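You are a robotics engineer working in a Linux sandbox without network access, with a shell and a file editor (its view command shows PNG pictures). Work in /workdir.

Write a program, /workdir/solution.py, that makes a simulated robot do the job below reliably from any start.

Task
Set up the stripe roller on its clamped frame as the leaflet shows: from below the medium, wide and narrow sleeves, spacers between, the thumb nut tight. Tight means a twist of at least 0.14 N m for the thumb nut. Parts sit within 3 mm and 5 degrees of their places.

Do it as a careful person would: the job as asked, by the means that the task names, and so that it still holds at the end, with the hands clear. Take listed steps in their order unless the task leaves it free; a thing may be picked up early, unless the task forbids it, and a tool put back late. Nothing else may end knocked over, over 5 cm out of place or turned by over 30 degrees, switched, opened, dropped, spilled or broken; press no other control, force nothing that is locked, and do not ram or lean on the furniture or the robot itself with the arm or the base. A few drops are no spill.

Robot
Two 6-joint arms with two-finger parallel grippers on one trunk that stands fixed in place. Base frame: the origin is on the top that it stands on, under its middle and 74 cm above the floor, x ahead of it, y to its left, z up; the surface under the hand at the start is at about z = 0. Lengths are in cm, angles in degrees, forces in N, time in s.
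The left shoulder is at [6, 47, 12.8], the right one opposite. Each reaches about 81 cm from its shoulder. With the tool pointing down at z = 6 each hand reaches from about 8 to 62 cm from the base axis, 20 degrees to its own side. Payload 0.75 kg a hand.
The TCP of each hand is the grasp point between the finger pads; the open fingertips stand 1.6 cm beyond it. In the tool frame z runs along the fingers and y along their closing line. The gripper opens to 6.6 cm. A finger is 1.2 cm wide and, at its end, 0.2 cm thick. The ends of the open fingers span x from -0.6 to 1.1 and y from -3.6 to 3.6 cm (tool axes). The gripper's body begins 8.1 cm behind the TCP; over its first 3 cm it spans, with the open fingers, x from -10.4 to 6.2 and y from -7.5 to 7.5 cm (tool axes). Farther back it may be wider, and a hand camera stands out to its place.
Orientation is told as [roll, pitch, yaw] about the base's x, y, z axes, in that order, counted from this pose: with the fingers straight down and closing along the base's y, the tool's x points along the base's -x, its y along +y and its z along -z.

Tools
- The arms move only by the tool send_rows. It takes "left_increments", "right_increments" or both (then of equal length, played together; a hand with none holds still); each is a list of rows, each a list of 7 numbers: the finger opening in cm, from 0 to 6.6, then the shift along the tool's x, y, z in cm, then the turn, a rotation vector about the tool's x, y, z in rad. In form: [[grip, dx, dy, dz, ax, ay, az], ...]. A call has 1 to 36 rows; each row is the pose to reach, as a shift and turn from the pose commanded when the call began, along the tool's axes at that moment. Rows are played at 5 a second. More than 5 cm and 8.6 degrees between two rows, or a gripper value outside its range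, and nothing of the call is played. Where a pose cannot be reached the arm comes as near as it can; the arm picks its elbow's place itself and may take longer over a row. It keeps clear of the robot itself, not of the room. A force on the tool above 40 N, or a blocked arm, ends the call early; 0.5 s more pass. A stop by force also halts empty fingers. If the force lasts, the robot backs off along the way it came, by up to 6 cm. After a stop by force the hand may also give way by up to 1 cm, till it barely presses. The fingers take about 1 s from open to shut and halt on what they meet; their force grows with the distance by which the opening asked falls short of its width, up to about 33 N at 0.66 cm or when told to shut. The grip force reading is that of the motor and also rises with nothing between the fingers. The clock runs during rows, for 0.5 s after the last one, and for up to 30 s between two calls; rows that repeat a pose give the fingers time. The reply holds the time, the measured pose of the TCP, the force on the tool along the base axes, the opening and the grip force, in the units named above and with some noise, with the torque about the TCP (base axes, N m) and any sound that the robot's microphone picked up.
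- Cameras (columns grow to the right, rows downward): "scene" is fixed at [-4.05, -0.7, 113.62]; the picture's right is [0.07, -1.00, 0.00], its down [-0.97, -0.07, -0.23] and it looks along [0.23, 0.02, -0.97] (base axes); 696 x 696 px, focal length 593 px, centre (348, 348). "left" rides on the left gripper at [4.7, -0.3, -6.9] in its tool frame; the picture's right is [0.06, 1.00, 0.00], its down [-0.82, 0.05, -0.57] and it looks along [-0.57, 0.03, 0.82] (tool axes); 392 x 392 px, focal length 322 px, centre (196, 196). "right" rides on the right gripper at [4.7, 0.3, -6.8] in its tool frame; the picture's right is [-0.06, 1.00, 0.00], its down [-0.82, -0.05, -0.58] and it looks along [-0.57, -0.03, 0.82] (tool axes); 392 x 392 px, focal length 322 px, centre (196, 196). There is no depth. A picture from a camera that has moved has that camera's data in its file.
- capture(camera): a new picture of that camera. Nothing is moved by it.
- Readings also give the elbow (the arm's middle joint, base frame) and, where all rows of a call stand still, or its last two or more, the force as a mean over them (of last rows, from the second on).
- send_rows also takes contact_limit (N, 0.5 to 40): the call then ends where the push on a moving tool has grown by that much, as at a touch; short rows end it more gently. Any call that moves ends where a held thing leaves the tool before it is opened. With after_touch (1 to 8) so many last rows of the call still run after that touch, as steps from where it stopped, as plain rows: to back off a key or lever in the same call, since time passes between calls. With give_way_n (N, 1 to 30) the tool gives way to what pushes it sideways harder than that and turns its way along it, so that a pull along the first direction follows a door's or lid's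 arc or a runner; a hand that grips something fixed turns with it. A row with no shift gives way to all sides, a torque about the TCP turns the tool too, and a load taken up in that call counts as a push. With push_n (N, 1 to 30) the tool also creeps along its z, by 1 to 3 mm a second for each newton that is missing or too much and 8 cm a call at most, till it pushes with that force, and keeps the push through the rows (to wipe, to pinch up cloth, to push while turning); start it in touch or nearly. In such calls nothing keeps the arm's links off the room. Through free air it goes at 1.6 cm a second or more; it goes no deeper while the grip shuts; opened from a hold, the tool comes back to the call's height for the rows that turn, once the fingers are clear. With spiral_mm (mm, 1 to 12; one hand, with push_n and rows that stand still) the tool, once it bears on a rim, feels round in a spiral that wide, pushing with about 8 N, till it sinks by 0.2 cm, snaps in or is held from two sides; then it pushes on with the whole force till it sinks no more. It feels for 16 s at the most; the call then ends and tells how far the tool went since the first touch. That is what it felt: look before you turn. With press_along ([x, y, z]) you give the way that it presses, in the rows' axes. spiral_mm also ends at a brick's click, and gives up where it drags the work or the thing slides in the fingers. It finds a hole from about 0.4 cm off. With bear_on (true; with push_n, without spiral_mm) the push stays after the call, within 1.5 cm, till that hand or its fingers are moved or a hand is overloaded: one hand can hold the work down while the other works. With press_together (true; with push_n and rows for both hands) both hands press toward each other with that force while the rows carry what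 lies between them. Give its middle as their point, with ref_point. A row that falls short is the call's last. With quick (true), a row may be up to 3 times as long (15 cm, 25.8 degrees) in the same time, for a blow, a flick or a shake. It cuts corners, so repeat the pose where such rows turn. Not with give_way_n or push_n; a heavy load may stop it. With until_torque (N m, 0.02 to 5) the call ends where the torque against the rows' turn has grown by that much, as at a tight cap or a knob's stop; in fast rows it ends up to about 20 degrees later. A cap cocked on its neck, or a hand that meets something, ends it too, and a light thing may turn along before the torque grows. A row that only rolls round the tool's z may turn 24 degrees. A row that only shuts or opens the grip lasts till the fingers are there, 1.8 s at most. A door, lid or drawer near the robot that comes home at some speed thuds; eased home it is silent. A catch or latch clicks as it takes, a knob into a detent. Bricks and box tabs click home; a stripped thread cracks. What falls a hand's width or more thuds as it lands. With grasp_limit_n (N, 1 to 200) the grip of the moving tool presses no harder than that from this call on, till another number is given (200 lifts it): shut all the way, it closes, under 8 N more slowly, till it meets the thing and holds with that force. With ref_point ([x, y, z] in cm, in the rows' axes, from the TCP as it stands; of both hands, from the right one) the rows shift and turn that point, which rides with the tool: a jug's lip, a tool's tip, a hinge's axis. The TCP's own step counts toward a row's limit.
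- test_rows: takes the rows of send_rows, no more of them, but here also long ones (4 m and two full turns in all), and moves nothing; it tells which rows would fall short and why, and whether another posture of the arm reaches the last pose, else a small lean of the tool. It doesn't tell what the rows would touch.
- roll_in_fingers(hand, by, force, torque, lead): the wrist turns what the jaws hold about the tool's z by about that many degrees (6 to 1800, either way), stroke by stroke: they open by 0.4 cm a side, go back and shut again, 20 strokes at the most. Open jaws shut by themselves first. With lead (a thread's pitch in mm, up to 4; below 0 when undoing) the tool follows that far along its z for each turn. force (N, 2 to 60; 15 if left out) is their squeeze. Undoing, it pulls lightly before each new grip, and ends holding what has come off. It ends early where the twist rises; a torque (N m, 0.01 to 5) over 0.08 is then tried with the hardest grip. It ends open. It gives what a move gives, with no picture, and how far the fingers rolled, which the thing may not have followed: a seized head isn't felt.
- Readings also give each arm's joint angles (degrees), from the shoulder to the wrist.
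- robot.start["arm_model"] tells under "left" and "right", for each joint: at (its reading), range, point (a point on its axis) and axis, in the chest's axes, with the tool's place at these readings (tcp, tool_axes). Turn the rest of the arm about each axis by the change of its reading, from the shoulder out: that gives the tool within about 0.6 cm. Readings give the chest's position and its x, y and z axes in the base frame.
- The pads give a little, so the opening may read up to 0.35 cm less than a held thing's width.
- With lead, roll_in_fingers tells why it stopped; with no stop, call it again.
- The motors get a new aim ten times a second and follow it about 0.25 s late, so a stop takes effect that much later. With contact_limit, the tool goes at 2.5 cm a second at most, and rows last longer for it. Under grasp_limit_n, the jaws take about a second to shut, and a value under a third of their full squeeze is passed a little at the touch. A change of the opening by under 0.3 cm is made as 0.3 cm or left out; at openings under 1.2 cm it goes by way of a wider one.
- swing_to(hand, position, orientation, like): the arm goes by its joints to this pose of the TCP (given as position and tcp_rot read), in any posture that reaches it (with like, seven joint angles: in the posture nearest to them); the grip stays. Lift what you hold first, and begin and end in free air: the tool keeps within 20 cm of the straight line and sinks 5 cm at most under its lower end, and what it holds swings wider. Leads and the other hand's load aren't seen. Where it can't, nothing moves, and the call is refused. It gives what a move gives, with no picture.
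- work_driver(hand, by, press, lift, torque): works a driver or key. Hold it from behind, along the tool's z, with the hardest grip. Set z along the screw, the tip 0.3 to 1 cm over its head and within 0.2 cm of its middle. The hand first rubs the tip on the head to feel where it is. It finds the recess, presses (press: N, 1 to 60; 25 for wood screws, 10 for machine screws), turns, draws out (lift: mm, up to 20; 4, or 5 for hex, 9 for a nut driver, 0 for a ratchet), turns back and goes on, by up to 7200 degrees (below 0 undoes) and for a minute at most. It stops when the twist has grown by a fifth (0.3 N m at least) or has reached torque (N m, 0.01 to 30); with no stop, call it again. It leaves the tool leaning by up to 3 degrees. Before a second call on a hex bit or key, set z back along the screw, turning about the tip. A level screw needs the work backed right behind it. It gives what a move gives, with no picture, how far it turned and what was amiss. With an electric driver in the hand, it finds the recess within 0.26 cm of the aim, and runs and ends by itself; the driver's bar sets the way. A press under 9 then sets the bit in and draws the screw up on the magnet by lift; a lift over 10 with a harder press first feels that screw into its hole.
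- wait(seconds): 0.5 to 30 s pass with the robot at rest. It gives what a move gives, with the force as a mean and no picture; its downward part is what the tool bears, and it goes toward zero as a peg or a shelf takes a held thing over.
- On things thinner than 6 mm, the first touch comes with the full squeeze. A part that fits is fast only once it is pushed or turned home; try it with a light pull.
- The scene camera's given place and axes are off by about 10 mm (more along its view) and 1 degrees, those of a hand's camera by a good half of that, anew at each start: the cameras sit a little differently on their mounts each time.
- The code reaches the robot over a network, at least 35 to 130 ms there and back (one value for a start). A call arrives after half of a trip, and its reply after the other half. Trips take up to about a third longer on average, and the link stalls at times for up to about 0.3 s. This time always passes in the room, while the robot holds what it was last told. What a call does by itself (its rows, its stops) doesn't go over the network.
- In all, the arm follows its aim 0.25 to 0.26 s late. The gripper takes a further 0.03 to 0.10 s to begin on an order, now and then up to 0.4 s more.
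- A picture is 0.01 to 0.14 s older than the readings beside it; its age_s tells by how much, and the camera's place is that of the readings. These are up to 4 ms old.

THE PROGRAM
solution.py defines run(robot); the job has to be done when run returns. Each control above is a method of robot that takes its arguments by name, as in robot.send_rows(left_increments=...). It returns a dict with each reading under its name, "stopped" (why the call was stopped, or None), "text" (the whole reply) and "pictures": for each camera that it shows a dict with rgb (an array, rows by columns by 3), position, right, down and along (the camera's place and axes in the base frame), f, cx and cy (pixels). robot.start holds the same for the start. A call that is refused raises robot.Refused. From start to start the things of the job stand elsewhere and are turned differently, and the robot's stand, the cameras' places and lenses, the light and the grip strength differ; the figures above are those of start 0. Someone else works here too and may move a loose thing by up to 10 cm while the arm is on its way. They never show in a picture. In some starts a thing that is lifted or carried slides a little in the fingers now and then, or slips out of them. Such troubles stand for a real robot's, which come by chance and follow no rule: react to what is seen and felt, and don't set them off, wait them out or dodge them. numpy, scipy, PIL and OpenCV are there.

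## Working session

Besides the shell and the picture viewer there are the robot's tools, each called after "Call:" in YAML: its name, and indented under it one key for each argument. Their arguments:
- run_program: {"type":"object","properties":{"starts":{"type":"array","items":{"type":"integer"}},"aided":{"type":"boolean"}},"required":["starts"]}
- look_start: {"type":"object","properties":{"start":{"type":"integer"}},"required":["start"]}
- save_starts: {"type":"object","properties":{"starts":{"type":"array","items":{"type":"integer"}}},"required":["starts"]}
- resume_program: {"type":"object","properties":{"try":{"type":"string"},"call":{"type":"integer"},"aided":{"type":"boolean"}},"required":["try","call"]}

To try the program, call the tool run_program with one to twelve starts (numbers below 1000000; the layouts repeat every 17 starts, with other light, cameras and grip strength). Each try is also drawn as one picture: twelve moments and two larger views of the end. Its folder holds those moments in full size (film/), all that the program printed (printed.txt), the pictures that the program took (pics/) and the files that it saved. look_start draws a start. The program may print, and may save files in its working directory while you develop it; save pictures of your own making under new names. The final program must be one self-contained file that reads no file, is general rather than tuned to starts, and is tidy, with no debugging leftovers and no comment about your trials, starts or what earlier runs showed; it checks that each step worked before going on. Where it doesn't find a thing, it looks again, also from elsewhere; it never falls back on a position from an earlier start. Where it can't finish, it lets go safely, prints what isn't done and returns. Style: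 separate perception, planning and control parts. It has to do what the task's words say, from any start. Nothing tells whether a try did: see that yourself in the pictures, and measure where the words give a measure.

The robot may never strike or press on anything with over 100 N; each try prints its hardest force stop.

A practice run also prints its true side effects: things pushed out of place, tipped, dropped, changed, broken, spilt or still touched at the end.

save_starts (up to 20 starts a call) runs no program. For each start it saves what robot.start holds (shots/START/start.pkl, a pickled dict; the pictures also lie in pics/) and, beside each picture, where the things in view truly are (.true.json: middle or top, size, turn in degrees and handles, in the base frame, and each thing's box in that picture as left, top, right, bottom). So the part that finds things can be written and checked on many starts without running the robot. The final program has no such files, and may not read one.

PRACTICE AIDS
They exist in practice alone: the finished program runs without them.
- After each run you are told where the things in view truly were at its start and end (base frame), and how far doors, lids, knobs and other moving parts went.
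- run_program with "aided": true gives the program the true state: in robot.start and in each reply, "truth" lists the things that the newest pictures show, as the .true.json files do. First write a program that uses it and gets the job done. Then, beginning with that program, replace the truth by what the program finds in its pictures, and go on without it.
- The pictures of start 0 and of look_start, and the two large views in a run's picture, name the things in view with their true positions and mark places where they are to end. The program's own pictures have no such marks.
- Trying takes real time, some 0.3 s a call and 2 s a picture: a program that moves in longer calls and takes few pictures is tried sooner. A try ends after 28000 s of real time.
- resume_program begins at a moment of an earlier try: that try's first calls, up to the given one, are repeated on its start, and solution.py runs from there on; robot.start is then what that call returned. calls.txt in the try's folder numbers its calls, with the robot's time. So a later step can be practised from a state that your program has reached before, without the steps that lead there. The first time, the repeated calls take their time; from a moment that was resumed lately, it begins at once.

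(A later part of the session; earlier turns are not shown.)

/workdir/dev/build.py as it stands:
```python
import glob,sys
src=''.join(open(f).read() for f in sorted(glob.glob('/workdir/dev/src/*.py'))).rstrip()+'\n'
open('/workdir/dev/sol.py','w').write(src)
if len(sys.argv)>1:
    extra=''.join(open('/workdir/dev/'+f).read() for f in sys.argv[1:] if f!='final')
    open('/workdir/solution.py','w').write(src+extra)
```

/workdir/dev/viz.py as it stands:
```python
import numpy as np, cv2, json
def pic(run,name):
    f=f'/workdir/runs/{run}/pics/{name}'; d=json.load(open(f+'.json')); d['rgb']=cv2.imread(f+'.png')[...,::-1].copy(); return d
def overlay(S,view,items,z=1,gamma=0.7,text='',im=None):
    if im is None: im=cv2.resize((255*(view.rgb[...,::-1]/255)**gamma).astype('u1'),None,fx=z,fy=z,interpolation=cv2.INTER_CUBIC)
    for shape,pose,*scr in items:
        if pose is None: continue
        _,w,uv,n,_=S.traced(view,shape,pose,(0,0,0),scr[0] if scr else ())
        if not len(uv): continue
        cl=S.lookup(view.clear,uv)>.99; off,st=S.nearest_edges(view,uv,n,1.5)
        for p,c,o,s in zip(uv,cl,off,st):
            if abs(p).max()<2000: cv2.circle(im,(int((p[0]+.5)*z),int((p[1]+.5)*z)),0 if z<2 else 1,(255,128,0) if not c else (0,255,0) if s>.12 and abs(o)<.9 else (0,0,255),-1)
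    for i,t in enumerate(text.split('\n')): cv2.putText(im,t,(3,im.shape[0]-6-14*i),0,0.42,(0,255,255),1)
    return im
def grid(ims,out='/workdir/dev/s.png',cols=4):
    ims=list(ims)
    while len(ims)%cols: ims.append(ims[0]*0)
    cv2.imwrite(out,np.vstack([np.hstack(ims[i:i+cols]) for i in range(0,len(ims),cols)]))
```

```bash
cd /workdir/dev; sed -n 301,600p src/70_job*; cat dbg.py ex3.py
```

```text
        held = fit_shape(view, shape, Guess(across @ arm.held, 0.45, 1.5 * DEG), [(roller, stack.pose)])
        if not is_clear(held):
            return []
        watcher.frame = upright(watcher.learn(stack, pivot[2]), pivot[2])
        return [offset_between(view, held, fit_target(view, stack, self.room.fitted, part, height, held.pose), height)]

    def offset_by_holder(self, arm, height):
        """The same by the holding hand's camera."""
        part, view = arm.load[0], arm.look()
        held = self.sight_load(arm, view)
        if part is TUBE:
            return []
        guess = Guess(arm.frame, 0.4, 0.8 * DEG, 1.5 * DEG, min(height, ROD_TIP) * UP)
        stack = fit_shape(view, roller_shape(self.room.fitted), guess, [(part_shape(part), held.pose)])
        if not stack or stack.support < 0.5:
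            return []
        return [offset_between(view, held, fit_target(view, stack, self.room.fitted, part, height, held.pose), height)]

    def measure(self, arm, height, tolerance=np.inf):
        """Shift and turn that the held part needs to be on the roller's axis at a height, by both hands' cameras."""
        offsets = self.offset_by_holder(arm, height) + self.offset_by_watcher(arm, height, 0.4)
        if not offsets or fused(offsets)[1] > tolerance:
            self.watch(arm, arm.azimuth, height, self.other(arm).azimuth)
            offsets += self.offset_by_watcher(arm, height, 0.7)
        if not offsets:
            raise Trouble(f"neither hand sees the {arm.load[0].name} at the roller")
        offset = fused(offsets)[0]
        arm.frame = Pose(arm.held.p + offset[:3] - height * UP, arm.frame.R)
        return offset

    def line_up(self, arm, height, tolerance):
        """Bring the held part onto the roller's axis at a height; gives the tool's pose for that."""
        for _ in range(5):
            offset = self.measure(arm, height, 1.6 * tolerance)
            goal = arm.tool.turned(turn(offset[3:]), arm.held.p).shifted(offset[:3])
            near = np.linalg.norm(offset[:3] * [1, 1, 0.3]) < 4 * tolerance and np.linalg.norm(offset[3:]) < 2 * DEG
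            goal = arm.settle(goal, tolerance, min(0.4, 2.5 * tolerance))
            if near:
                return goal
        raise Trouble(f"the {arm.load[0].name} could not be lined up")

    def bring_over(self, arm, azimuth):
        """Carry the held part to a little over what it has to fit."""
        part = arm.load[0]
        goal = arm.holding(arm.frame.place((ROD_TIP + 1.4) * UP), azimuth)
        self.travel(arm, goal.shifted((0.8 if part is NUT else 1.5) * UP))
        self.watch(arm, azimuth, ROD_TIP - 0.7, azimuth)
        self.sight_frame(self.other(arm), self.other(arm).look(), 0.7)
        arm.settle(goal, 0.3, 0.4)
        goal = self.line_up(arm, ROD_TIP + 1, 0.2)
        if part.entry < ROD_TIP and not arm.lower(goal, ROD_TIP + 0.3 - part.entry, 3):
            raise Trouble(f"the {part.name} did not pass over the rod")
        if part is TUBE:
            self.watch(arm, azimuth, part.entry, azimuth)
            self.offset_by_watcher(arm, part.entry, 0.7)

    def enter(self, arm):
        """Get the held part started on what it has to fit; gives the tool's pose and the part's height then."""
        part = arm.load[0]
        for _ in range(5):
            goal = self.line_up(arm, part.entry + 0.35, 0.08)
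            if arm.lower(goal, 1.1, 0.28):
                miss = self.measure(arm, part.entry - 0.75)
                if miss[2] > -0.35 and np.hypot(*miss[:2]) < 0.8:
                    return goal.shifted((miss[2] - 1.1) * UP), part.entry - 0.75
            arm.settle(goal.shifted(0.2 * UP), 0.3, 0.25)
        raise Trouble(f"the {part.name} does not go on")

    def put_on(self, arm, azimuth):
        part, frame = arm.load[0], self.room.frame
        self.bring_over(arm, azimuth)
        goal, height = self.enter(arm)
        space = Space(arm.linkage, self.room.obstacles(), part.release, beside="roller")
        lowest = lowest_release(space, part.seat, lambda h: arm.tool.shifted(frame.place(h * UP) - arm.held.p))
        arm.lower(goal, max(0.01, height - lowest - 0.1), 0.5 if part is ORANGE_CAP else 1.5)
        self.let_go(arm)
        self.check_seat(arm, part)

    def check_seat(self, arm, part):
        room = self.room
        room.loose[part] = room.frame.shifted(part.seat * UP)
        self.travel(arm, plan_watch(arm.linkage, arm.mount, self.obstacles(arm),
                                    room.frame.place(max(part.seat, 9) * UP)))
        pose = self.sight_on_rod(arm, part)
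        if not pose or abs(pose.p[2] - part.seat) > (0.25 if part is NUT else SEATED):
            raise Trouble(f"the {part.name} is not on its seat")
        room.note_fitted(part)

    # ---- screwing the nut down

    def nut_holds(self, arm):
        """Pull lightly at the gripped nut, and tell whether the thread holds it."""
        low = arm.tool
        arm.move(line(low, low.shifted(0.9 * UP), 0.3), free=False)
        if arm.tool.p[2] - low.p[2] > 0.3:
            return False
        arm.move([arm.tool.shifted(-0.05 * UP)], free=False)
        return True

    def start_thread(self, arm):
        """Set the nut on the rod's tip and turn it, till it holds against a pull."""
        start = arm.spin_angle
        for _ in range(4):
            goal = self.line_up(arm, ROD_TIP + 0.5, 0.08)
            arm.lower(goal, 1.1, 0.28)
            is_free = not arm.spin(STROKE, 12 * DEG, until_torque=0.15)
            low = arm.tool
            if is_free and self.nut_holds(arm):
                return
            arm.settle(low.shifted(1.2 * UP), 0.3, 0.3)
            arm.spin(start)
        raise Trouble("the thumb nut does not take the thread")

    def regrip_nut(self, arm, lean, spin, force):
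        """Let go of the nut, turn the wrist back and take the nut anew, on the wrist's axis."""
        arm.relax()
        arm.set_grip(NUT_CLEAR)
        arm.spin(spin)
        middle, wanted = NUT.grip_height * UP, FINGERTIP * UP
        place = arm.tool.place(wanted)
        for _ in range(6):
            tips = arm.tool.place(wanted)
            fit = fit_shape(arm.look(), part_shape(NUT), Guess(Pose(place - middle), 0.5, 2 * DEG, pivot=middle))
            if not is_clear(fit):
                break
            place = fit.pivot
            if np.hypot(*(place - tips)[:2]) < 0.3 and -0.3 < tips[2] - place[2] < 0.3:
                arm.set_grip(0.0, grasp_limit_n=force)
                if arm.grips(NUT):
                    return fit.pose
                break
            arm.settle(arm.tool.turned(turn_onto(arm.tool.axis, lean), tips).shifted(place - tips), 0.15, 0.18, tries=4)
            arm.relax()
        raise Trouble("the fingers do not get hold of the thumb nut on the rod")

    def tighten(self, arm, lean, free_twist):
        """Turn the nut on in small steps with the hardest grip, and tell whether it came tight."""
        self.regrip_nut(arm, lean, -STROKE / 2, HARDEST)
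        width = arm.width
        for _ in range(14):
            stopped = arm.spin(arm.spin_angle + 3 * DEG)
            if arm.twist > free_twist + TIGHT:
                return True
            if stopped or arm.width < width - 0.1:
                break
        return False

    def screw_down(self, arm, lean):
        """Run the nut down stroke by stroke, and tighten it."""
        free_twists, arm.load = [0.06], None
        self.room.loose[NUT] = self.room.frame.shifted((NUT.seat + 0.3) * UP)
        for _ in range(14):
            self.regrip_nut(arm, lean, -STROKE, 15)
            if not arm.spin(STROKE, 14 * DEG, until_torque=0.08):
                free_twists.append(arm.twist)
            elif self.tighten(arm, lean, np.median(free_twists)):
                arm.relax()
                arm.set_grip(NUT_CLEAR)
                arm.spin(0.0)
                arm.move(line(arm.tool, backed(arm.tool, 3.5), 1.2))
                return
        raise Trouble("the thumb nut does not come tight")

    def screw_on(self, arm, azimuth):
        self.bring_over(arm, azimuth)
        lean = arm.tool.axis
        self.start_thread(arm)
        self.screw_down(arm, lean)
        self.check_seat(self.other(arm), NUT)

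    def go_on_screwing(self, arm, azimuth, tilt):
        """Take the nut where it is on the rod, and screw it down from there."""
        pose = Pose(arm.frame.place(self.room.loose[NUT].p * UP))
        goal = grasp(NUT, pose, azimuth, tilt)
        arm.grip = NUT_CLEAR
        self.travel(arm, backed(goal, 2.5), beside=NUT)
        pose = self.sight_part(arm, NUT, pose, 0.8)
        arm.settle(grasp(NUT, Pose(pose.p), azimuth, tilt), 0.2, 0.25)
        pose = self.regrip_nut(arm, goal.axis, arm.spin_angle, HARDEST)
        in_hand = arm.tool.inverse() @ pose
        if self.nut_holds(arm):
            self.screw_down(arm, goal.axis)
            self.check_seat(self.other(arm), NUT)
        else:
            arm.load = NUT, in_hand
            del self.room.loose[NUT]
            self.screw_on(arm, azimuth)

    # ---- the whole job

    def set_aside(self, arm):
        """Lift the held part clear and stand it on the table."""
        self.lift(arm)
        self.park(self.other(arm))
        self.put_down(arm, *plan_setting_down(arm.linkage, self.obstacles(arm), arm.load[0], arm.holding))

    def clear_hand(self, arm):
        """Stand what the hand holds on the table; failing that, open the fingers and back them off."""
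        for _ in range(2):
            if arm.load and arm.grips(arm.load[0]):
                with suppress(Trouble):
                    return self.set_aside(arm)
        if arm.load:
            self.room.loose[arm.load[0]], arm.load = arm.held, None
        arm.set_grip(min(OPEN, max(arm.width + 1.5, NUT_CLEAR)))
        if arm.tool.p[2] < ROD_TIP + 2:
            arm.follow(line(arm.tool, backed(arm.tool, 4), 1.2))

    def carry_out(self, part, plan):
        arm = self.arms[plan.side]
        try:
            if part is NUT and self.room.is_at_rod(self.room.loose[NUT]):
                return self.go_on_screwing(arm, plan.put_azimuth, plan.tilt)
            self.pick(arm, part, plan.pick_azimuth, plan.tilt)
            if plan.place is not None:
                return self.put_down(arm, plan.place, plan.put_azimuth)
            return (self.screw_on if part is NUT else self.put_on)(arm, plan.put_azimuth)
        except Trouble:
            self.clear_hand(arm)
            raise

    def fit(self, part, failed, attempt):
        """Bring a part from wherever it is to its seat; plans that fail are added to a list."""
        room = self.room
        for relays in range(3):
            pose = self.locate(part, attempt > 1 and not relays)
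            if not room.is_at_rod(pose) or part is not NUT and pose.p[2] > part.seat + SEATED:
                plan = (plan_part(self.arms, room, part, failed, choosy=not relays)
                        or plan_relay(self.arms, room, part, failed))
            elif part is NUT:
                plan = best_fitting(self.arms, room, part, failed)[1]
            else:
                return room.note_fitted(part)
            failed.append(plan)
            self.carry_out(part, plan)
            failed.pop()
            if part in room.fitted:
                return
        raise Trouble(f"the {part.name} cannot be brought to the rod")

    def run(self):
        persist(self.get_ready)
        for part in LEAFLET_ORDER:
            persist(self.fit, part, [])


def persist(step, *arguments):
    """Try a step several times; it is told the number of the attempt."""
    for attempt in range(ATTEMPTS - 1):
        try:
            return step(*arguments, attempt)
        except Trouble as trouble:
            print("Trying again:", trouble)
    return step(*arguments, ATTEMPTS - 1)


def run(robot):
    job = Job(robot)
    try:
        job.run()
        print("Done: all parts are on the rod and the thumb nut is tight.")
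    except Trouble as trouble:
        missing = ", ".join(part.name for part in LEAFLET_ORDER if part not in job.room.fitted)
        print(f"Not done: {trouble}. Still to be fitted: {missing}.")
    for arm in job.arms.values():
        with suppress(Trouble):
            job.park(arm)


# ---------------------------------------------------------------- development hooks
import sys as _sys, time as _time, pickle as _pickle, os as _os, traceback as _tb
_sys.path.insert(0, '/workdir/dev')
import viz as _viz
_log = open('log.txt', 'w'); _print = print; _brief = []
def print(*a, **k):
    _print(*a, file=_log, flush=True, **k)
    if str(a[0]).startswith(('Trying', 'Giving', 'Not done', 'Done', 'CRASH', 'END', '   SOUND', '>')): _print('[%d]' % _D['calls'], *a)
np.set_printoptions(precision=2, suppress=True, linewidth=200)
class _S: traced = staticmethod(traced); lookup = staticmethod(lookup); nearest_edges = staticmethod(nearest_edges)
_D = dict(n=0, pic=0, truth=None, moves=[], ims={}, t0=_time.time(), fits=[], calls=0, raw={})
_os.makedirs('fit', exist_ok=True)
def _wrap(owner, name):
    def deco(f):
        old = owner[name] if isinstance(owner, dict) else getattr(owner, name)
        new = lambda *a, **k: f(old, *a, **k)
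        owner.__setitem__(name, new) if isinstance(owner, dict) else setattr(owner, name, new)
    return deco
@_wrap(Link, 'picture')
def _(old, self, camera):
    rep = self.robot.capture(camera=camera); _D['calls'] += 1; _D['pic'] = _D['calls']; _D['cam'] = camera; _D['truth'] = rep.get('truth')
    q = rep['pictures'][camera]; _D['raw']['%03d_%s' % (_D['pic'], camera)] = dict(q, rgb=cv2.imencode('.png', np.asarray(q['rgb']))[1])
    return q
@_wrap(Link, 'call')
def _(old, self, name, **k):
    r = old(self, name, **k); _D['calls'] += 1; _D['truth'] = r.get('truth')
    if r.get('sound') or 'sound' in r['text'] or 'heard' in r['text']: print('   SOUND[%d]' % _D['calls'], [l for l in r['text'].split('\n') if 'sound' in l or 'heard' in l])
    if r['stopped'] or name != 'send_rows' or 'push_n' in k or 'short' in r['text']: print('   [%d] %s stopped=%s | %s' % (_D['calls'], name, r['stopped'], [l[:200] for l in r['text'].split('\n') if 'short' in l]))
    return r
@_wrap(globals(), 'fit_shape')
def _(old, view, shape, guess, screens=(), **k):
    t = _time.time(); f = old(view, shape, guess, screens, **k)
    if view.rgb.shape[0] > 500 or k.get('budget', 99999) < 10001: return f
    who = _sys._getframe(2).f_code.co_name; key = '%03d_%s' % (_D['pic'], _D.get('cam'))
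    txt = '%s %s' % (who, 'None' if not f else 's%.2f c%.2f v%.2f' % (f.support, f.colour, f.seen))
    print('     fit', key, txt, '' if not f else 'd %s tilt %s' % (f.pivot - guess.pose.place(guess.pivot), f.pose.axis[:2] / DEG), '%.1fs' % (_time.time() - t))
    n = _D['ims'].get(key, (None, 0)); im = _viz.overlay(_S, view, [(shape, f.pose if f else guess.pose, screens)], text='\n' * n[1] + key + ' ' + txt, im=n[0])
    _D['ims'] = {key: (im, n[1] + 1)}; cv2.imwrite('fit/%s.jpg' % key, im)
    _D['fits'].append(dict(key=key, f=view.f, who=who, cam=(view.pose.p, view.pose.R), clear=np.packbits(view.clear > .5), shape=shape.__dict__, screens=[(s.__dict__, p.p, p.R) for s, p in screens],
                           guess=(guess.pose.p, guess.pose.R, guess.shift, guess.tilt, guess.spin, guess.pivot), fit=f and (f.pose.p, f.pose.R, f.support, f.colour)))
    return f
@_wrap(Arm, 'follow')
def _(old, self, way, *a, **k):
    L = self.linkage; rec = dict(side=self.side, n=len(way), prev=L.angles(way[-2]) - self.offsets if len(way) > 1 else L.angles(self.read), q0=L.angles(self.read), a0=L.angles(self.aim), t0=self.sag, goal=L.angles(way[-1]) - self.offsets, load=bool(self.load))
    r = old(self, way, *a, **k); rec.update(q1=L.angles(self.read), a1=L.angles(self.aim), t1=self.sag, stopped=r, call=_D['calls']); _D['moves'].append(rec)
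    print('     mv[%d] %s n%d %s err %s %s lead %s F %s w %.2f' % (_D['calls'], self.side[0], len(way), _sys._getframe(3).f_code.co_name, self.miss(way[-1]), np.round(turn_vector(self.tool.R @ way[-1].R.T) / DEG, 1), self.aim.p - self.read.p, self.reading('force'), self.width))
    return r
@_wrap(Arm, 'settle')
def _(old, self, goal, *a, **k):
    c = _D['calls']; r = old(self, goal, *a, **k); print('     st[%d] %s calls %d miss %s askew %.1f bend %.0f' % (_D['calls'], self.side[0], _D['calls'] - c, self.miss(goal), np.linalg.norm(turn_vector(goal.R @ self.tool.R.T)) / DEG, self.linkage.angles(self.read)[2] / DEG)); return r
@_wrap(Arm, 'learn')
def _(old, self, fit, height, *a):
    r = old(self, fit, height, *a); print('     learn', self.side, self.offsets / DEG, 'left tilt', r.axis[:2] / DEG, 'pos', r.p); return r
@_wrap(Arm, 'find_mount')
def _(old, self):
    m = self.mount; r = old(self); print('   mount', self.side, r, self.mount.p - m.p, turn_vector(self.mount.R @ m.R.T) / DEG); return r
@_wrap(Arm, 'set_grip')
def _(old, self, opening, **k):
    old(self, opening, **k); print('   grip[%d]' % _D['calls'], self.side, opening, '->', self.width, self.reading('finger_force'))
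@_wrap(Arm, 'spin')
def _(old, self, to, *a, **k):
    r = old(self, to, *a, **k); print('   spin[%d] %.0f twist %.2f w %.2f' % (_D['calls'], self.spin_angle / DEG, self.twist, self.width), self.reading('force'), _truth('nut', 'yaw')); return r
for _n in ('find_stray', 'find_on_rod'):
    @_wrap(globals(), _n)
    def _(old, view, part, *a):
        t = _time.time(); f = old(view, part, *a); key = '%03d_%s' % (_D['pic'], _D.get('cam'))
        txt = '%s %s' % (old.__name__, 'None' if not f else 's%.2f c%.2f v%.2f' % (f.support, f.colour, f.seen))
        print('     fit', key, txt, '' if not f else (f.pose.p, f.pose.axis), '%.1fs' % (_time.time() - t), _truth(part.name))
        _D.setdefault('strays', []).append(dict(key=key, who=old.__name__, part=part.name, cam=(view.pose.p, view.pose.R), clear=np.packbits(view.clear > .5), truth=_D['truth'], frame=a[-1] and (a[-1].p, a[-1].R)))
        cv2.imwrite('fit/%s.jpg' % key, _viz.overlay(_S, view, [(part_shape(part), f.pose, ())] if f else [], text=key + ' ' + txt))
        return f
for _n in ('plan_part', 'plan_relay'):
    @_wrap(globals(), _n)
    def _(old, *a, **k):
        r = old(*a, **k); print('PLAN', a[2].name, r); return r
@_wrap(Job, 'sight_on_rod')
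def _(old, self, arm, part):
    r = old(self, arm, part); print('SEAT', part.name, r and r.p - self.room.frame.p - part.seat * UP, _truth(part.name)); return r
@_wrap(globals(), 'fused')
def _(old, offsets):
    r = old(offsets); sc = np.array([1, 1, 1, 1 / DEG, 1 / DEG])
    print('   OFFSET', r[0][:5] * sc, '%.2f' % r[1], '<-', *[o[:5] * sc for o, _ in offsets])
    return r
def _truth(name, what='tilt'):
    T = _D['truth'] or []; T = T['things'] if isinstance(T, dict) else T
    return [(t['centre'], t.get(what)) for t in T if all(w in t['name'] for w in name.split())]
@_wrap(Job, 'measure')
def _(old, self, arm, height, *a):
    r = old(self, arm, height, *a); print('   measured at', round(height, 2), 'truth', _truth(arm.load[0].name), 'grip', arm.load[1].place(arm.load[0].grip_height * UP), arm.load[1].axis / DEG); return r
for _n in [n for n in ('survey', 'pick', 'put_on', 'get_ready', 'put_down', 'screw_on', 'clear_hand', 'search_rod', 'search_table', 'go_on_screwing') if hasattr(Job, n)]:
    def _mk(n):
        @_wrap(Job, n)
        def _(old, self, *a, **k):
            print('== %s call %d sim %.0f real %.0f' % (n, _D['calls'], self.link.readings['time_s'], _time.time() - _D['t0']))
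            r = old(self, *a, **k)
            if n.startswith('search'): print('>' + n, a[0].name, r and (r.p, np.round(r.axis, 2)), 'truth', _truth(a[0].name))
            if n == 'survey': print('   room', self.room.frame and self.room.frame.p, {p.name.split()[0]: q.p[:2].round(1).tolist() for p, q in self.room.loose.items()})
            return r
    _mk(_n)
class _P(_pickle.Pickler):
    def persistent_id(self, o):
        if isinstance(o, Part): return ('part', o.name)
        if isinstance(o, Link): return ('link', 0)
        if isinstance(o, type) and o.__name__ in globals() and globals()[o.__name__] is o and o.__module__ == Job.__module__: return ('cls', o.__name__)
def _U(f, link):
    class U(_pickle.Unpickler):
        def persistent_load(self, k): return link if k[0] == 'link' else globals()[k[1]] if k[0] == 'cls' else [p for p in LEAFLET_ORDER if p.name == k[1]][0]
    return U(f).load()
def _save(job):
    _os.makedirs('state', exist_ok=True)
    _P(open('state/%03d.pkl' % _D['calls'], 'wb')).dump(job.__dict__)
for _n in [n for n in ('survey', 'put_on', 'screw_on') if hasattr(Job, n)]:
    @_wrap(Job, _n)
    def _(old, self, *a, **k):
        _save(self); return old(self, *a, **k)
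@_wrap(globals(), 'run')
def _(old, robot):
    if robot.start['time_s'] < 0.5: return old(robot)
    g = {}; exec(open('/workdir/dev/resume.py').read(), globals(), g)
    job = object.__new__(Job); job.__dict__.update(_U(open(g['STATE'], 'rb'), Link(robot))); _D['calls'] = int(g['STATE'][-7:-4])
    g['go'](job)
@_wrap(globals(), 'run')
def _(old, robot):
    try: old(robot)
    except Exception: print('CRASH', _tb.format_exc())
    finally:
        _pickle.dump(dict(strays=_D.get('strays'), moves=_D['moves'], fits=_D['fits'], raw=_D['raw']), open('dbg.pkl', 'wb')); print('END calls', _D['calls'], 'real %.0f' % (_time.time() - _D['t0']))

# dev experiment: faults put into the real job
_F = dict(rng=None, todo=None)
@_wrap(Job, 'get_ready')
def _(old, self, *a):
    s = self.link.robot.start; rng = _F['rng'] = np.random.default_rng(int(abs(s['left_position'][0]) * 1000 + abs(s['right_position'][1]) * 77))
    k = rng.permutation(9); kinds = ['drop', 'drop', 'perch', 'seat']
    _F['todo'] = {LEAFLET_ORDER[i]: kind for i, kind in zip(k, kinds)}; _F['nut'] = int(rng.integers(1, 7))
    return old(self, *a)
def _lose(job, arm, what):
    part = arm.load[0]; at = arm.held.p; arm.set_grip(OPEN) if what == 'perch' else None; arm.grip = 1.0; arm.send([arm.aim] * 5) if what == 'drop' else None
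    job.link.picture('scene'); print('>' + what.upper(), part.name, 'from', at.round(0), _truth(part.name)); raise Trouble('injected')
@_wrap(Job, 'travel')
def _(old, self, arm, goal, *a, **k):
    if arm.load and _F['todo'].get(arm.load[0]) == 'drop' and np.linalg.norm(goal.p - arm.tool.p) > 12 and goal.p[2] > 15:
        del _F['todo'][arm.load[0]]
        way = route(Space(arm.linkage, self.obstacles(arm), arm.width, arm.load), arm.tool, goal); n = _F['rng'].integers(3, max(4, len(way) - 2))
        arm.follow(way[:n]); arm.grip = OPEN; arm.follow(way[n:n + 2]); _lose(self, arm, 'drop')
    return old(self, arm, goal, *a, **k)
@_wrap(Job, 'line_up')
def _(old, self, arm, height, tol):
    r = old(self, arm, height, tol); part = arm.load[0]
    if tol < 0.1 and _F['todo'].get(part) == 'perch':
        del _F['todo'][part]
        arm.settle(r.shifted([0.3 * (part.entry < ROD_TIP), 0, -0.2]), 0.1, 0.2); _lose(self, arm, 'perch')
    return r
@_wrap(Job, 'check_seat')
def _(old, self, arm, part):
    if _F['todo'].get(part) == 'seat':
        del _F['todo'][part]; raise Trouble('injected seat doubt ' + part.name)
    return old(self, arm, part)
@_wrap(Job, 'regrip_nut')
def _(old, self, *a):
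    _F['nut'] -= 1
    if _F['nut'] == 0: raise Trouble('injected nut trouble')
    return old(self, *a)
```

```bash
cd /workdir/dev; python3 build.py final; cat load.py; cat ed.py; ls ../runs | tail -30; cat t9.py | head -60; nproc; free -g
```

```text
import pickle,glob,numpy as np,cv2
import sol as S
def load(run):
    return pickle.load(open(glob.glob('/workdir/runs/%s*/dbg.pkl'%run)[0],'rb'))
def view_of(D,f):
    q=dict(D['raw'][f['key']]); q['rgb']=cv2.imdecode(q['rgb'],1)
    v=S.View(q,S.Pose(*f['cam'])); v.clear=np.unpackbits(f['clear'])[:v.clear.size].reshape(v.clear.shape).astype(np.float32); return v
def shape_of(d):
    s=S.Shape(); s.__dict__.update(d); return s
def screens_of(f): return [(shape_of(s),S.Pose(p,R)) for s,p,R in f['screens']]
def guess_of(f):
    g=f['guess']; return S.Guess(S.Pose(g[0],g[1]),*g[2:])
def sub(f,a,b,n=1):
    import glob
    f=glob.glob('/workdir/dev/src/%s*'%f)[0] if f[0].isdigit() else f
    s=open(f).read(); assert s.count(a)>=1,(f,a); assert n==0 or s.count(a)==n,(f,a,s.count(a)); open(f,'w').write(s.replace(a,b))
def between(f,a,b,new):
    import glob
    f=glob.glob('/workdir/dev/src/%s*'%f)[0]; s=open(f).read(); i=s.index(a); j=s.index(b,i+1) if b else len(s); open(f,'w').write(s[:i]+new+s[j:])
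021_start2
021_start4
021_start5
021_start6
021_start7
022_start6
023_start10
023_start11
023_start6
023_start7
023_start8
023_start9
024_start12
024_start13
024_start14
024_start15
024_start7
024_start9
025_start0
025_start1
025_start3
025_start4
026_start0
026_start10
026_start13
026_start16
026_start2
026_start5
026_start6
026_start8
from load import *
import viz,time,sys
from sol import *
np.set_printoptions(precision=2,suppress=True,linewidth=200)
def cases():
    for run in sorted(glob.glob('/workdir/runs/02[13]_start*')):
        k=int(run.split('start')[1]); D=load(run.split('/')[-1]+'/../'+run.split('/')[-1]) 
        for f in D['fits']:
            if f['who']=='find_mount': yield k,f['key'].split('_')[1],view_of(D,f),guess_of(f).pose,2*abs(f['shape']['lines'][0][0][1])
import os
if not os.path.exists('mounts.pkl'):
    C=[(k,s,v.rgb.astype('u1'),v.f,v.centre,v.pose.p,v.pose.R,t.p,t.R,w) for k,s,v,t,w in cases()]
    for k in range(17):
        st=pickle.load(open('/workdir/shots/%d/start.pkl'%k,'rb'))
        for s in('left','right'):
            v=View(st['pictures'][s]); R=Rotation.from_euler('xyz',st[s+'_tcp_rot'],degrees=True).as_matrix()@FINGERS_DOWN
            C.append((k,s,v.rgb.astype('u1'),v.f,v.centre,v.pose.p,v.pose.R,np.array(st[s+'_position']),R,st[s+'_grip_width']))
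    pickle.dump(C,open('mounts.pkl','wb'))
C=sorted(pickle.load(open('mounts.pkl','rb')),key=lambda c:c[:2])
def shape(width):
    s=fingers_shape(width); return s
ims=[]
for k,s,rgb,f,c,p,R,tp,tR,w in C:
    v=View(dict(rgb=rgb,f=f,cx=c[0]+.5,cy=c[1]+.5),Pose(p,R)); tool=Pose(tp,tR); out=[]
    for kw,sp in((dict(count=4),0.45),(dict(count=20,budget=80000),0.6)):
        t=time.time(); fit=fit_shape(v,fingers_shape(w),Guess(tool,sp,0.4*DEG,0.4*DEG,(4.7,0,-6.9)),**kw)
        out.append('s%.2f %s %.1fs'%(fit.support,(fit.pose.inverse()@v.pose).p-(tool.inverse()@v.pose).p,time.time()-t))
    print(k,s[0],*out); ims.append(cv2.resize(viz.overlay(S,v,[(fingers_shape(w),fit.pose)],text='%d %s'%(k,s)),(196,196),interpolation=cv2.INTER_AREA))
viz.grid(ims,cols=10)
2
               total        used        free      shared  buff/cache   available
Mem:               3           0           3           0           0           3
Swap:              0           0           0
```

```bash
cd /workdir/runs; grep -h "find_on_rod\|find_stray" 026_*/log.txt | wc -l; for d in 026_*; do echo == $d; grep "find_on_rod" $d/log.txt | cut -c1-220 | awk '{ $1=""; print }' | head -40; done | head -150
```

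```text
462
== 026_start0
 073_right find_on_rod s0.83 c0.98 v1.00 (array([29.64, -1.99, 4.13]), array([ 0. , -0.01, 1. ])) 0.9s [([30.5, -2.0, 5.3], 0)]
 137_left find_on_rod s0.84 c0.95 v1.00 (array([29.92, -2.1 , 5. ]), array([-0.01, 0.03, 1. ])) 0.2s [([30.6, -1.9, 11.1], 0)]
 173_left find_on_rod None 0.4s [([26.7, 13.0, 1.3], 0)]
 175_right find_on_rod None 0.4s [([26.7, 13.0, 1.3], 0)]
 219_left find_on_rod s0.88 c0.81 v1.00 (array([29.69, -2.17, 5.3 ]), array([-0.01, -0. , 1. ])) 0.6s [([30.5, -1.9, 6.4], 0)]
 282_right find_on_rod s0.85 c0.55 v1.00 (array([29.9 , -2.01, 7.45]), array([0., 0., 1.])) 0.5s [([30.6, -1.9, 8.8], 0)]
 305_left find_on_rod None 0.6s [([31.0, 15.6, 2.8], 90)]
 307_right find_on_rod None 0.4s [([31.0, 15.6, 2.8], 90)]
 356_left find_on_rod s0.83 c0.88 v1.00 (array([29.83, -2.38, 9.88]), array([ 0.01, -0.01, 1. ])) 0.5s [([30.5, -2.0, 12.1], 0)]
 398_left find_on_rod s0.89 c0.53 v1.00 (array([29.74, -2.48, 14.45]), array([-0.01, 0.01, 1. ])) 0.4s [([30.6, -2.0, 14.9], 0)]
 400_right find_on_rod s0.92 c0.34 v1.00 (array([29.81, -2.13, 14.08]), array([-0. , 0.01, 1. ])) 0.2s [([30.6, -2.0, 14.9], 0)]
 440_left find_on_rod None 0.2s [([31.2, -1.9, 17.2], 31)]
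 442_right find_on_rod None 0.2s [([31.2, -1.9, 17.2], 31)]
 494_left find_on_rod None 0.2s [([31.2, -1.9, 17.2], 31)]
 496_right find_on_rod None 0.2s [([31.2, -1.9, 17.2], 31)]
 549_left find_on_rod None 0.2s [([31.2, -1.9, 17.2], 31)]
 551_right find_on_rod None 0.2s [([31.2, -1.9, 17.2], 31)]
 604_left find_on_rod None 0.2s [([31.2, -1.9, 17.2], 31)]
 606_right find_on_rod None 0.2s [([31.2, -1.9, 17.2], 31)]
 659_left find_on_rod None 0.3s [([31.2, -1.9, 17.2], 31)]
 661_right find_on_rod None 0.2s [([31.2, -1.9, 17.2], 31)]
== 026_start10
 107_left find_on_rod s0.92 c1.00 v1.00 (array([35.94, -6.57, 4.29]), array([-0.01, 0. , 1. ])) 1.0s [([35.5, -7.0, 5.3], 0)]
 168_left find_on_rod s0.83 c0.87 v1.00 (array([35.58, -6.61, 5.17]), array([-0.01, 0.01, 1. ])) 0.1s [([35.5, -7.1, 11.1], 0)]
 170_right find_on_rod s0.79 c0.62 v1.00 (array([35.16, -6.87, 5.4 ]), array([-0.01, -0. , 1. ])) 0.2s [([35.5, -7.1, 11.1], 0)]
 210_left find_on_rod None 0.4s [([36.2, -7.1, 17.6], 30)]
 212_right find_on_rod None 0.6s [([36.2, -7.1, 17.6], 30)]
 265_left find_on_rod None 0.5s [([36.2, -7.1, 17.6], 30)]
 267_right find_on_rod None 0.5s [([36.2, -7.1, 17.6], 30)]
 324_left find_on_rod None 0.5s [([36.2, -7.1, 17.6], 30)]
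 326_right find_on_rod None 0.5s [([36.2, -7.1, 17.6], 30)]
 385_left find_on_rod None 0.6s [([36.2, -7.1, 17.6], 30)]
 387_right find_on_rod None 1.3s [([36.2, -7.1, 17.6], 30)]
 444_left find_on_rod None 0.4s [([36.2, -7.1, 17.6], 30)]
 446_right find_on_rod None 0.4s [([36.2, -7.1, 17.6], 30)]
== 026_start13
 060_left find_on_rod s0.87 c1.00 v1.00 (array([36.67, -5.66, 4.28]), array([-0., 0., 1.])) 0.8s [([35.5, -7.0, 5.3], 0)]
 125_right find_on_rod s0.79 c0.65 v1.00 (array([35.18, -6.88, 5.51]), array([ 0.02, -0.01, 1. ])) 0.2s [([35.5, -7.0, 11.1], 0)]
 180_left find_on_rod s0.94 c0.67 v1.00 (array([36.42, -5.44, 5.39]), array([-0. , -0.01, 1. ])) 0.4s [([35.5, -6.9, 6.4], 0)]
 182_right find_on_rod s0.90 c0.66 v1.00 (array([35.22, -7.15, 5.14]), array([ 0.01, -0. , 1. ])) 0.6s [([35.5, -6.9, 6.4], 0)]
 214_left find_on_rod s0.90 c0.96 v1.00 (array([36.35, -6.1 , 16.73]), array([0.35, 0.1 , 0.93])) 0.4s [([35.9, -6.8, 17.6], 21)]
 216_right find_on_rod s0.57 c0.51 v1.00 (array([35.56, -7.01, 16.56]), array([0.27, 0.02, 0.96])) 0.7s [([35.9, -6.8, 17.6], 21)]
 257_left find_on_rod s0.81 c0.77 v1.00 (array([36.44, -6.16, 7.77]), array([-0.01, 0.02, 1. ])) 0.4s [([35.5, -6.9, 8.8], 0)]
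 302_left find_on_rod s0.83 c0.86 v1.00 (array([36.42, -6.06, 10.08]), array([-0.01, -0. , 1. ])) 0.5s [([35.5, -6.8, 12.1], 0)]
 325_left find_on_rod None 0.4s [([44.9, -28.0, 0.7], 180)]
 327_right find_on_rod None 0.2s [([44.9, -28.0, 0.7], 180)]
 364_right find_on_rod s0.82 c0.40 v1.00 (array([35.29, -6.67, 14.13]), array([0., 0., 1.])) 0.2s [([35.5, -6.9, 14.9], 180)]
 413_left find_on_rod s0.84 c0.87 v1.00 (array([35.99, -6.14, 15.63]), array([0., 0., 1.])) 0.3s [([35.5, -6.8, 16.3], 0)]
 452_right find_on_rod s0.57 c0.10 v1.00 (array([35.34, -6.73, 15.92]), array([-0. , -0.01, 1. ])) 0.3s [([35.5, -6.9, 17.0], 0)]
 496_left find_on_rod None 0.1s [([21.2, -0.7, 0.8], 180)]
 498_right find_on_rod None 0.1s [([21.2, -0.7, 0.8], 180)]
 617_left find_on_rod None 0.1s [([18.4, 0.0, 0.8], 180)]
 619_right find_on_rod None 0.1s [([18.4, 0.0, 0.8], 180)]
 730_left find_on_rod None 0.1s []
 732_right find_on_rod None 0.1s []
 828_left find_on_rod None 0.1s []
 830_right find_on_rod None 0.1s []
 845_left find_on_rod None 0.1s [([9.9, -1.7, 0.8], 180)]
 847_right find_on_rod None 0.1s [([9.9, -1.7, 0.8], 180)]
== 026_start16
 046_left find_on_rod None 0.5s [([21.3, 5.5, 1.1], 0)]
 048_right find_on_rod None 0.6s [([21.3, 5.5, 1.1], 0)]
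 102_left find_on_rod s0.88 c1.00 v1.00 (array([31.31, -0.81, 4.45]), array([-0.05, 0.02, 1. ])) 1.1s [([30.5, -2.0, 5.3], 0)]
 161_left find_on_rod s0.82 c0.96 v1.00 (array([30.14, -0.85, 5.37]), array([-0.01, 0.02, 1. ])) 0.2s [([30.6, -2.0, 11.1], 0)]
 163_right find_on_rod s0.83 c0.61 v1.00 (array([29.62, -0.85, 5.41]), array([-0.01, -0.01, 1. ])) 0.1s [([30.6, -2.0, 11.1], 0)]
 210_left find_on_rod s0.90 c0.79 v1.00 (array([30.14, -0.79, 5.26]), array([-0., 0., 1.])) 0.5s [([30.5, -1.9, 6.4], 0)]
 251_left find_on_rod s0.91 c0.99 v1.00 (array([30.01, -0.92, 16.79]), array([0.35, 0.19, 0.92])) 0.4s [([31.0, -1.7, 17.6], 23)]
 253_right find_on_rod s0.84 c0.83 v1.00 (array([29.15, -0.71, 16.18]), array([0.35, 0.18, 0.92])) 0.4s [([31.0, -1.7, 17.6], 23)]
 292_right find_on_rod s0.88 c0.61 v1.00 (array([28.85, -0.82, 7.44]), array([0., 0., 1.])) 0.6s [([30.5, -2.0, 8.8], 0)]
 315_left find_on_rod None 0.4s [([33.6, 4.6, 2.8], 161)]
 317_right find_on_rod None 0.7s [([33.6, 4.6, 2.8], 161)]
 374_left find_on_rod None 0.7s [([33.6, 4.6, 2.8], 161)]
 376_right find_on_rod None 0.4s [([33.6, 4.6, 2.8], 161)]
 433_left find_on_rod None 0.5s [([33.6, 4.6, 2.8], 161)]
 435_right find_on_rod None 0.6s [([33.6, 4.6, 2.8], 161)]
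 478_left find_on_rod s0.82 c0.90 v1.00 (array([29.99, -1.18, 9.93]), array([-0. , -0.01, 1. ])) 0.6s [([30.5, -2.1, 12.1], 180)]
 499_left find_on_rod None 0.2s [([9.2, -29.7, 0.7], 0)]
 501_right find_on_rod None 0.3s [([9.2, -29.7, 0.7], 0)]
 541_right find_on_rod s0.82 c0.31 v1.00 (array([29.05, -0.93, 13.93]), array([0.01, 0.01, 1. ])) 0.2s [([30.5, -2.1, 14.9], 0)]
 546_left find_on_rod None 0.2s [([24.2, 34.6, 0.7], 0)]
 548_right find_on_rod s0.56 c0.20 v1.00 (array([29.06, -1.31, 14.49]), array([-0.05, -0.01, 1. ])) 0.2s [([24.2, 34.6, 0.7], 0)]
 590_left find_on_rod s0.88 c0.60 v1.00 (array([29.74, -1.24, 15.87]), array([-0., 0., 1.])) 0.3s [([30.5, -2.0, 17.0], 0)]
 685_left find_on_rod s0.63 c0.99 v1.00 (array([30. , -1.55, 18.29]), array([-0.01, 0. , 1. ])) 0.1s [([30.5, -2.0, 19.1], 0)]
 687_right find_on_rod s0.83 c0.76 v1.00 (array([29.24, -0.71, 18.48]), array([-0.02, -0.03, 1. ])) 0.1s [([30.5, -2.0, 19.1], 0)]
 741_left find_on_rod s0.80 c0.99 v1.00 (array([30.02, -1.7 , 18.2 ]), array([-0.03, 0.07, 1. ])) 0.1s [([30.5, -2.0, 18.9], 0)]
== 026_start2
 064_left find_on_rod s0.84 c1.00 v1.00 (array([35.05, -1.67, 4.36]), array([-0.02, 0.01, 1. ])) 0.5s [([35.5, -2.0, 5.3], 0)]
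 066_right find_on_rod s0.70 c0.98 v1.00 (array([36.12, -1.77, 4.6 ]), array([-0.02, -0.02, 1. ])) 0.5s [([35.5, -2.0, 5.3], 0)]
 116_right find_on_rod s0.81 c0.57 v1.00 (array([35.05, -2.01, 4.8 ]), array([ 0.01, -0.02, 1. ])) 0.2s [([35.5, -2.1, 11.1], 0)]
 152_left find_on_rod s0.93 c0.71 v1.00 (array([34.56, -1.8 , 5.36]), array([-0., 0., 1.])) 0.5s [([35.4, -2.1, 6.4], 0)]
 154_right find_on_rod s0.93 c0.68 v1.00 (array([34.88, -2.45, 4.96]), array([ 0.01, -0. , 1. ])) 0.6s [([35.4, -2.1, 6.4], 0)]
 195_left find_on_rod s0.89 c0.72 v1.00 (array([34.8 , -1.74, 7.59]), array([-0. , 0.01, 1. ])) 0.4s [([35.5, -2.0, 8.8], 0)]
 217_left find_on_rod None 0.5s [([31.0, 1.5, 3.1], 30)]
 219_right find_on_rod None 0.4s [([31.0, 1.5, 3.1], 30)]
 259_left find_on_rod s0.85 c0.90 v1.00 (array([34.83, -1.99, 10.13]), array([-0., -0., 1.])) 0.5s [([35.5, -2.0, 12.1], 0)]
 297_right find_on_rod s0.86 c0.46 v1.00 (array([35.43, -2.12, 14. ]), array([0.01, 0. , 1. ])) 0.2s [([35.5, -2.0, 14.9], 0)]
 332_left find_on_rod s0.84 c0.88 v1.00 (array([34.62, -1.82, 15.75]), array([0., 0., 1.])) 0.2s [([35.5, -1.9, 16.3], 0)]
 355_left find_on_rod None 0.2s [([68.1, -15.9, 1.1], 0)]
 357_right find_on_rod None 0.3s [([68.1, -15.9, 1.1], 0)]
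 364_left find_on_rod None 0.3s [([68.1, -15.9, 1.1], 0)]
 366_right find_on_rod None 0.3s [([68.1, -15.9, 1.1], 0)]
 373_left find_on_rod None 0.2s [([68.1, -15.9, 1.1], 0)]
 375_right find_on_rod None 0.3s [([68.1, -15.9, 1.1], 0)]
 382_left find_on_rod None 0.2s [([68.1, -15.9, 1.1], 0)]
 384_right find_on_rod None 0.2s [([68.1, -15.9, 1.1], 0)]
 391_left find_on_rod None 0.8s [([68.1, -15.9, 1.1], 0)]
 393_right find_on_rod None 0.4s [([68.1, -15.9, 1.1], 0)]
== 026_start5
 056_left find_on_rod s0.89 c1.00 v1.00 (array([25.6 , -1.79, 4.24]), array([-0. , 0.01, 1. ])) 0.8s [([25.5, -1.9, 5.3], 0)]
 110_left find_on_rod s0.80 c0.98 v1.00 (array([25.16, -1.72, 5.28]), array([-0. , 0.02, 1. ])) 0.1s [([25.5, -2.0, 11.1], 0)]
 112_right find_on_rod s0.80 c0.40 v1.00 (array([25.28, -1.64, 5.35]), array([-0.01, -0.01, 1. ])) 0.1s [([25.5, -2.0, 11.1], 0)]
 135_left find_on_rod None 0.5s [([21.3, 11.8, 1.3], 0)]
 137_right find_on_rod None 0.4s [([21.3, 11.8, 1.3], 0)]
 184_right find_on_rod s0.86 c0.78 v1.00 (array([24.91, -1.79, 5.14]), array([-0.01, -0.01, 1. ])) 0.9s [([25.4, -2.0, 6.4], 0)]
 225_right find_on_rod s0.78 c0.53 v1.00 (array([25.1 , -1.91, 7.57]), array([-0. , -0.01, 1. ])) 0.4s [([25.5, -2.1, 8.8], 0)]
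 277_left find_on_rod s0.95 c0.77 v1.00 (array([25.39, -2.1 , 10.18]), array([-0.01, 0.01, 1. ])) 0.4s [([25.5, -2.0, 12.1], 0)]
 279_right find_on_rod s0.91 c0.79 v1.00 (array([25.02, -1.93, 9.99]), array([0., 0., 1.])) 0.4s [([25.5, -2.0, 12.1], 0)]
 317_right find_on_rod s0.85 c0.44 v1.00 (array([24.96, -1.96, 14.06]), array([-0. , -0.01, 1. ])) 0.2s [([25.5, -2.0, 14.9], 0)]
 351_left find_on_rod s0.82 c0.88 v1.00 (array([25.29, -1.8 , 15.5 ]), array([-0. , -0.01, 1. ])) 0.2s [([25.5, -2.0, 16.3], 0)]
 396_left find_on_rod s0.81 c0.51 v1.00 (array([25.19, -1.98, 15.78]), array([ 0.01, -0.01, 1. ])) 0.3s [([25.5, -2.0, 17.0], 0)]
 443_left find_on_rod None 0.1s [([10.2, -11.9, 0.8], 0)]
 445_right find_on_rod None 0.1s [([10.2, -11.9, 0.8], 0)]
 506_left find_on_rod s0.71 c1.00 v1.00 (array([25.41, -2.42, 18.51]), array([-0.01, 0.02, 1. ])) 0.1s [([25.5, -2.0, 19.2], 0)]
 508_right find_on_rod s0.69 c0.77 v1.00 (array([25.17, -1.83, 18.23]), array([-0. , -0.01, 1. ])) 0.1s [([25.5, -2.0, 19.2], 0)]
 556_left find_on_rod s0.80 c1.00 v1.00 (array([25.39, -2.45, 18.29]), array([-0.03, 0.08, 1. ])) 0.1s [([25.5, -2.0, 18.9], 0)]
== 026_start6
 067_left find_on_rod s0.81 c1.00 v1.00 (array([35.87, -1.28, 4.36]), array([-0.01, 0.01, 1. ])) 0.5s [([35.5, -2.0, 5.3], 0)]
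 069_right find_on_rod s0.67 c0.98 v1.00 (array([35.07, -1.32, 5.01]), array([-0.03, -0.02, 1. ])) 0.6s [([35.5, -2.0, 5.3], 0)]
 125_right find_on_rod s0.76 c0.65 v1.00 (array([34.54, -1.19, 5.11]), array([-0.02, -0.02, 1. ])) 0.1s [([35.6, -2.0, 11.1], 0)]
 149_left find_on_rod None 0.5s [([26.2, 12.5, 2.2], 25)]
 151_right find_on_rod None 0.4s [([26.2, 12.5, 2.2], 25)]
 206_right find_on_rod s0.89 c0.76 v1.00 (array([34.19, -1.07, 5.04]), array([ 0.01, -0.01, 1. ])) 0.6s [([35.6, -2.0, 6.4], 0)]
 247_left find_on_rod None 0.3s [([36.1, -1.6, 17.6], 30)]
 249_right find_on_rod None 0.5s [([36.1, -1.6, 17.6], 30)]
 299_left find_on_rod None 0.5s [([36.1, -1.6, 17.6], 30)]
 301_right find_on_rod s0.55 c0.82 v1.00 (array([35.15, -0.77, 16.39]), array([ 0.25, -0. , 0.97])) 0.4s [([36.1, -1.6, 17.6], 30)]
 313_left find_on_rod None 0.3s [([36.1, -1.6, 17.6], 30)]
 315_right find_on_rod None 0.4s [([36.1, -1.6, 17.6], 30)]
 365_left find_on_rod None 0.5s [([36.1, -1.6, 17.6], 30)]
 367_right find_on_rod None 0.4s [([36.1, -1.6, 17.6], 30)]
 413_left find_on_rod None 0.4s [([36.1, -1.6, 17.6], 30)]
 415_right find_on_rod None 0.4s [([36.1, -1.6, 17.6], 30)]
== 026_start8
 056_left find_on_rod s0.91 c1.00 v1.00 (array([30.8 , -1.13, 4.02]), array([ 0.01, -0. , 1. ])) 0.8s [([30.6, -2.0, 5.3], 0)]
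 080_left find_on_rod None 0.1s [([43.6, 4.5, 1.6], 90)]
 082_right find_on_rod None 0.1s [([43.6, 4.5, 1.6], 90)]
 089_left find_on_rod None 0.3s [([43.6, 4.5, 1.6], 90)]
 091_right find_on_rod None 0.2s [([43.6, 4.5, 1.6], 90)]
 098_left find_on_rod None 0.1s [([43.6, 4.5, 1.6], 90)]
```

```bash
cd /workdir/dev; cat fm.py; python3 fm.py 026.13:452,216 026.16:548,685 026.6:301,069 026.10:210,212; grep -h "find_on_rod\|SEAT" ../runs/024_*/log.txt | head -5
```

```text
import sys,glob,cv2,numpy as np,os
ims=[]
for a in sys.argv[1:]:
    r,ns=a.split(':'); have={int(os.path.basename(f).split('_')[0]):f for f in glob.glob('/workdir/runs/%s_start%s/fit/*.jpg'%tuple(r.split('.')))}
    for n in ns.split(','): ims.append(cv2.imread(have[min(have,key=lambda h:abs(h-int(n)))]))
cols=min(4,len(ims))
while len(ims)%cols: ims.append(ims[0]*0)
cv2.imwrite('/workdir/dev/s.png',np.vstack([np.hstack(ims[i:i+cols]) for i in range(0,len(ims),cols)]))
SEAT grey end cap 0.27678403519719375 [([30.5, -2.0, 5.3], 0)]
SEAT core tube -0.1717718798622423 [([30.5, -2.0, 11.1], 0)]
SEAT medium sleeve 0.10686428896658118 [([30.5, -1.9, 6.4], 0)]
SEAT blue spacer 0.05481510969206571 [([30.5, -1.9, 8.8], 0)]
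SEAT wide sleeve -0.00029687118225218967 [([30.5, -1.9, 12.1], 0)]
```

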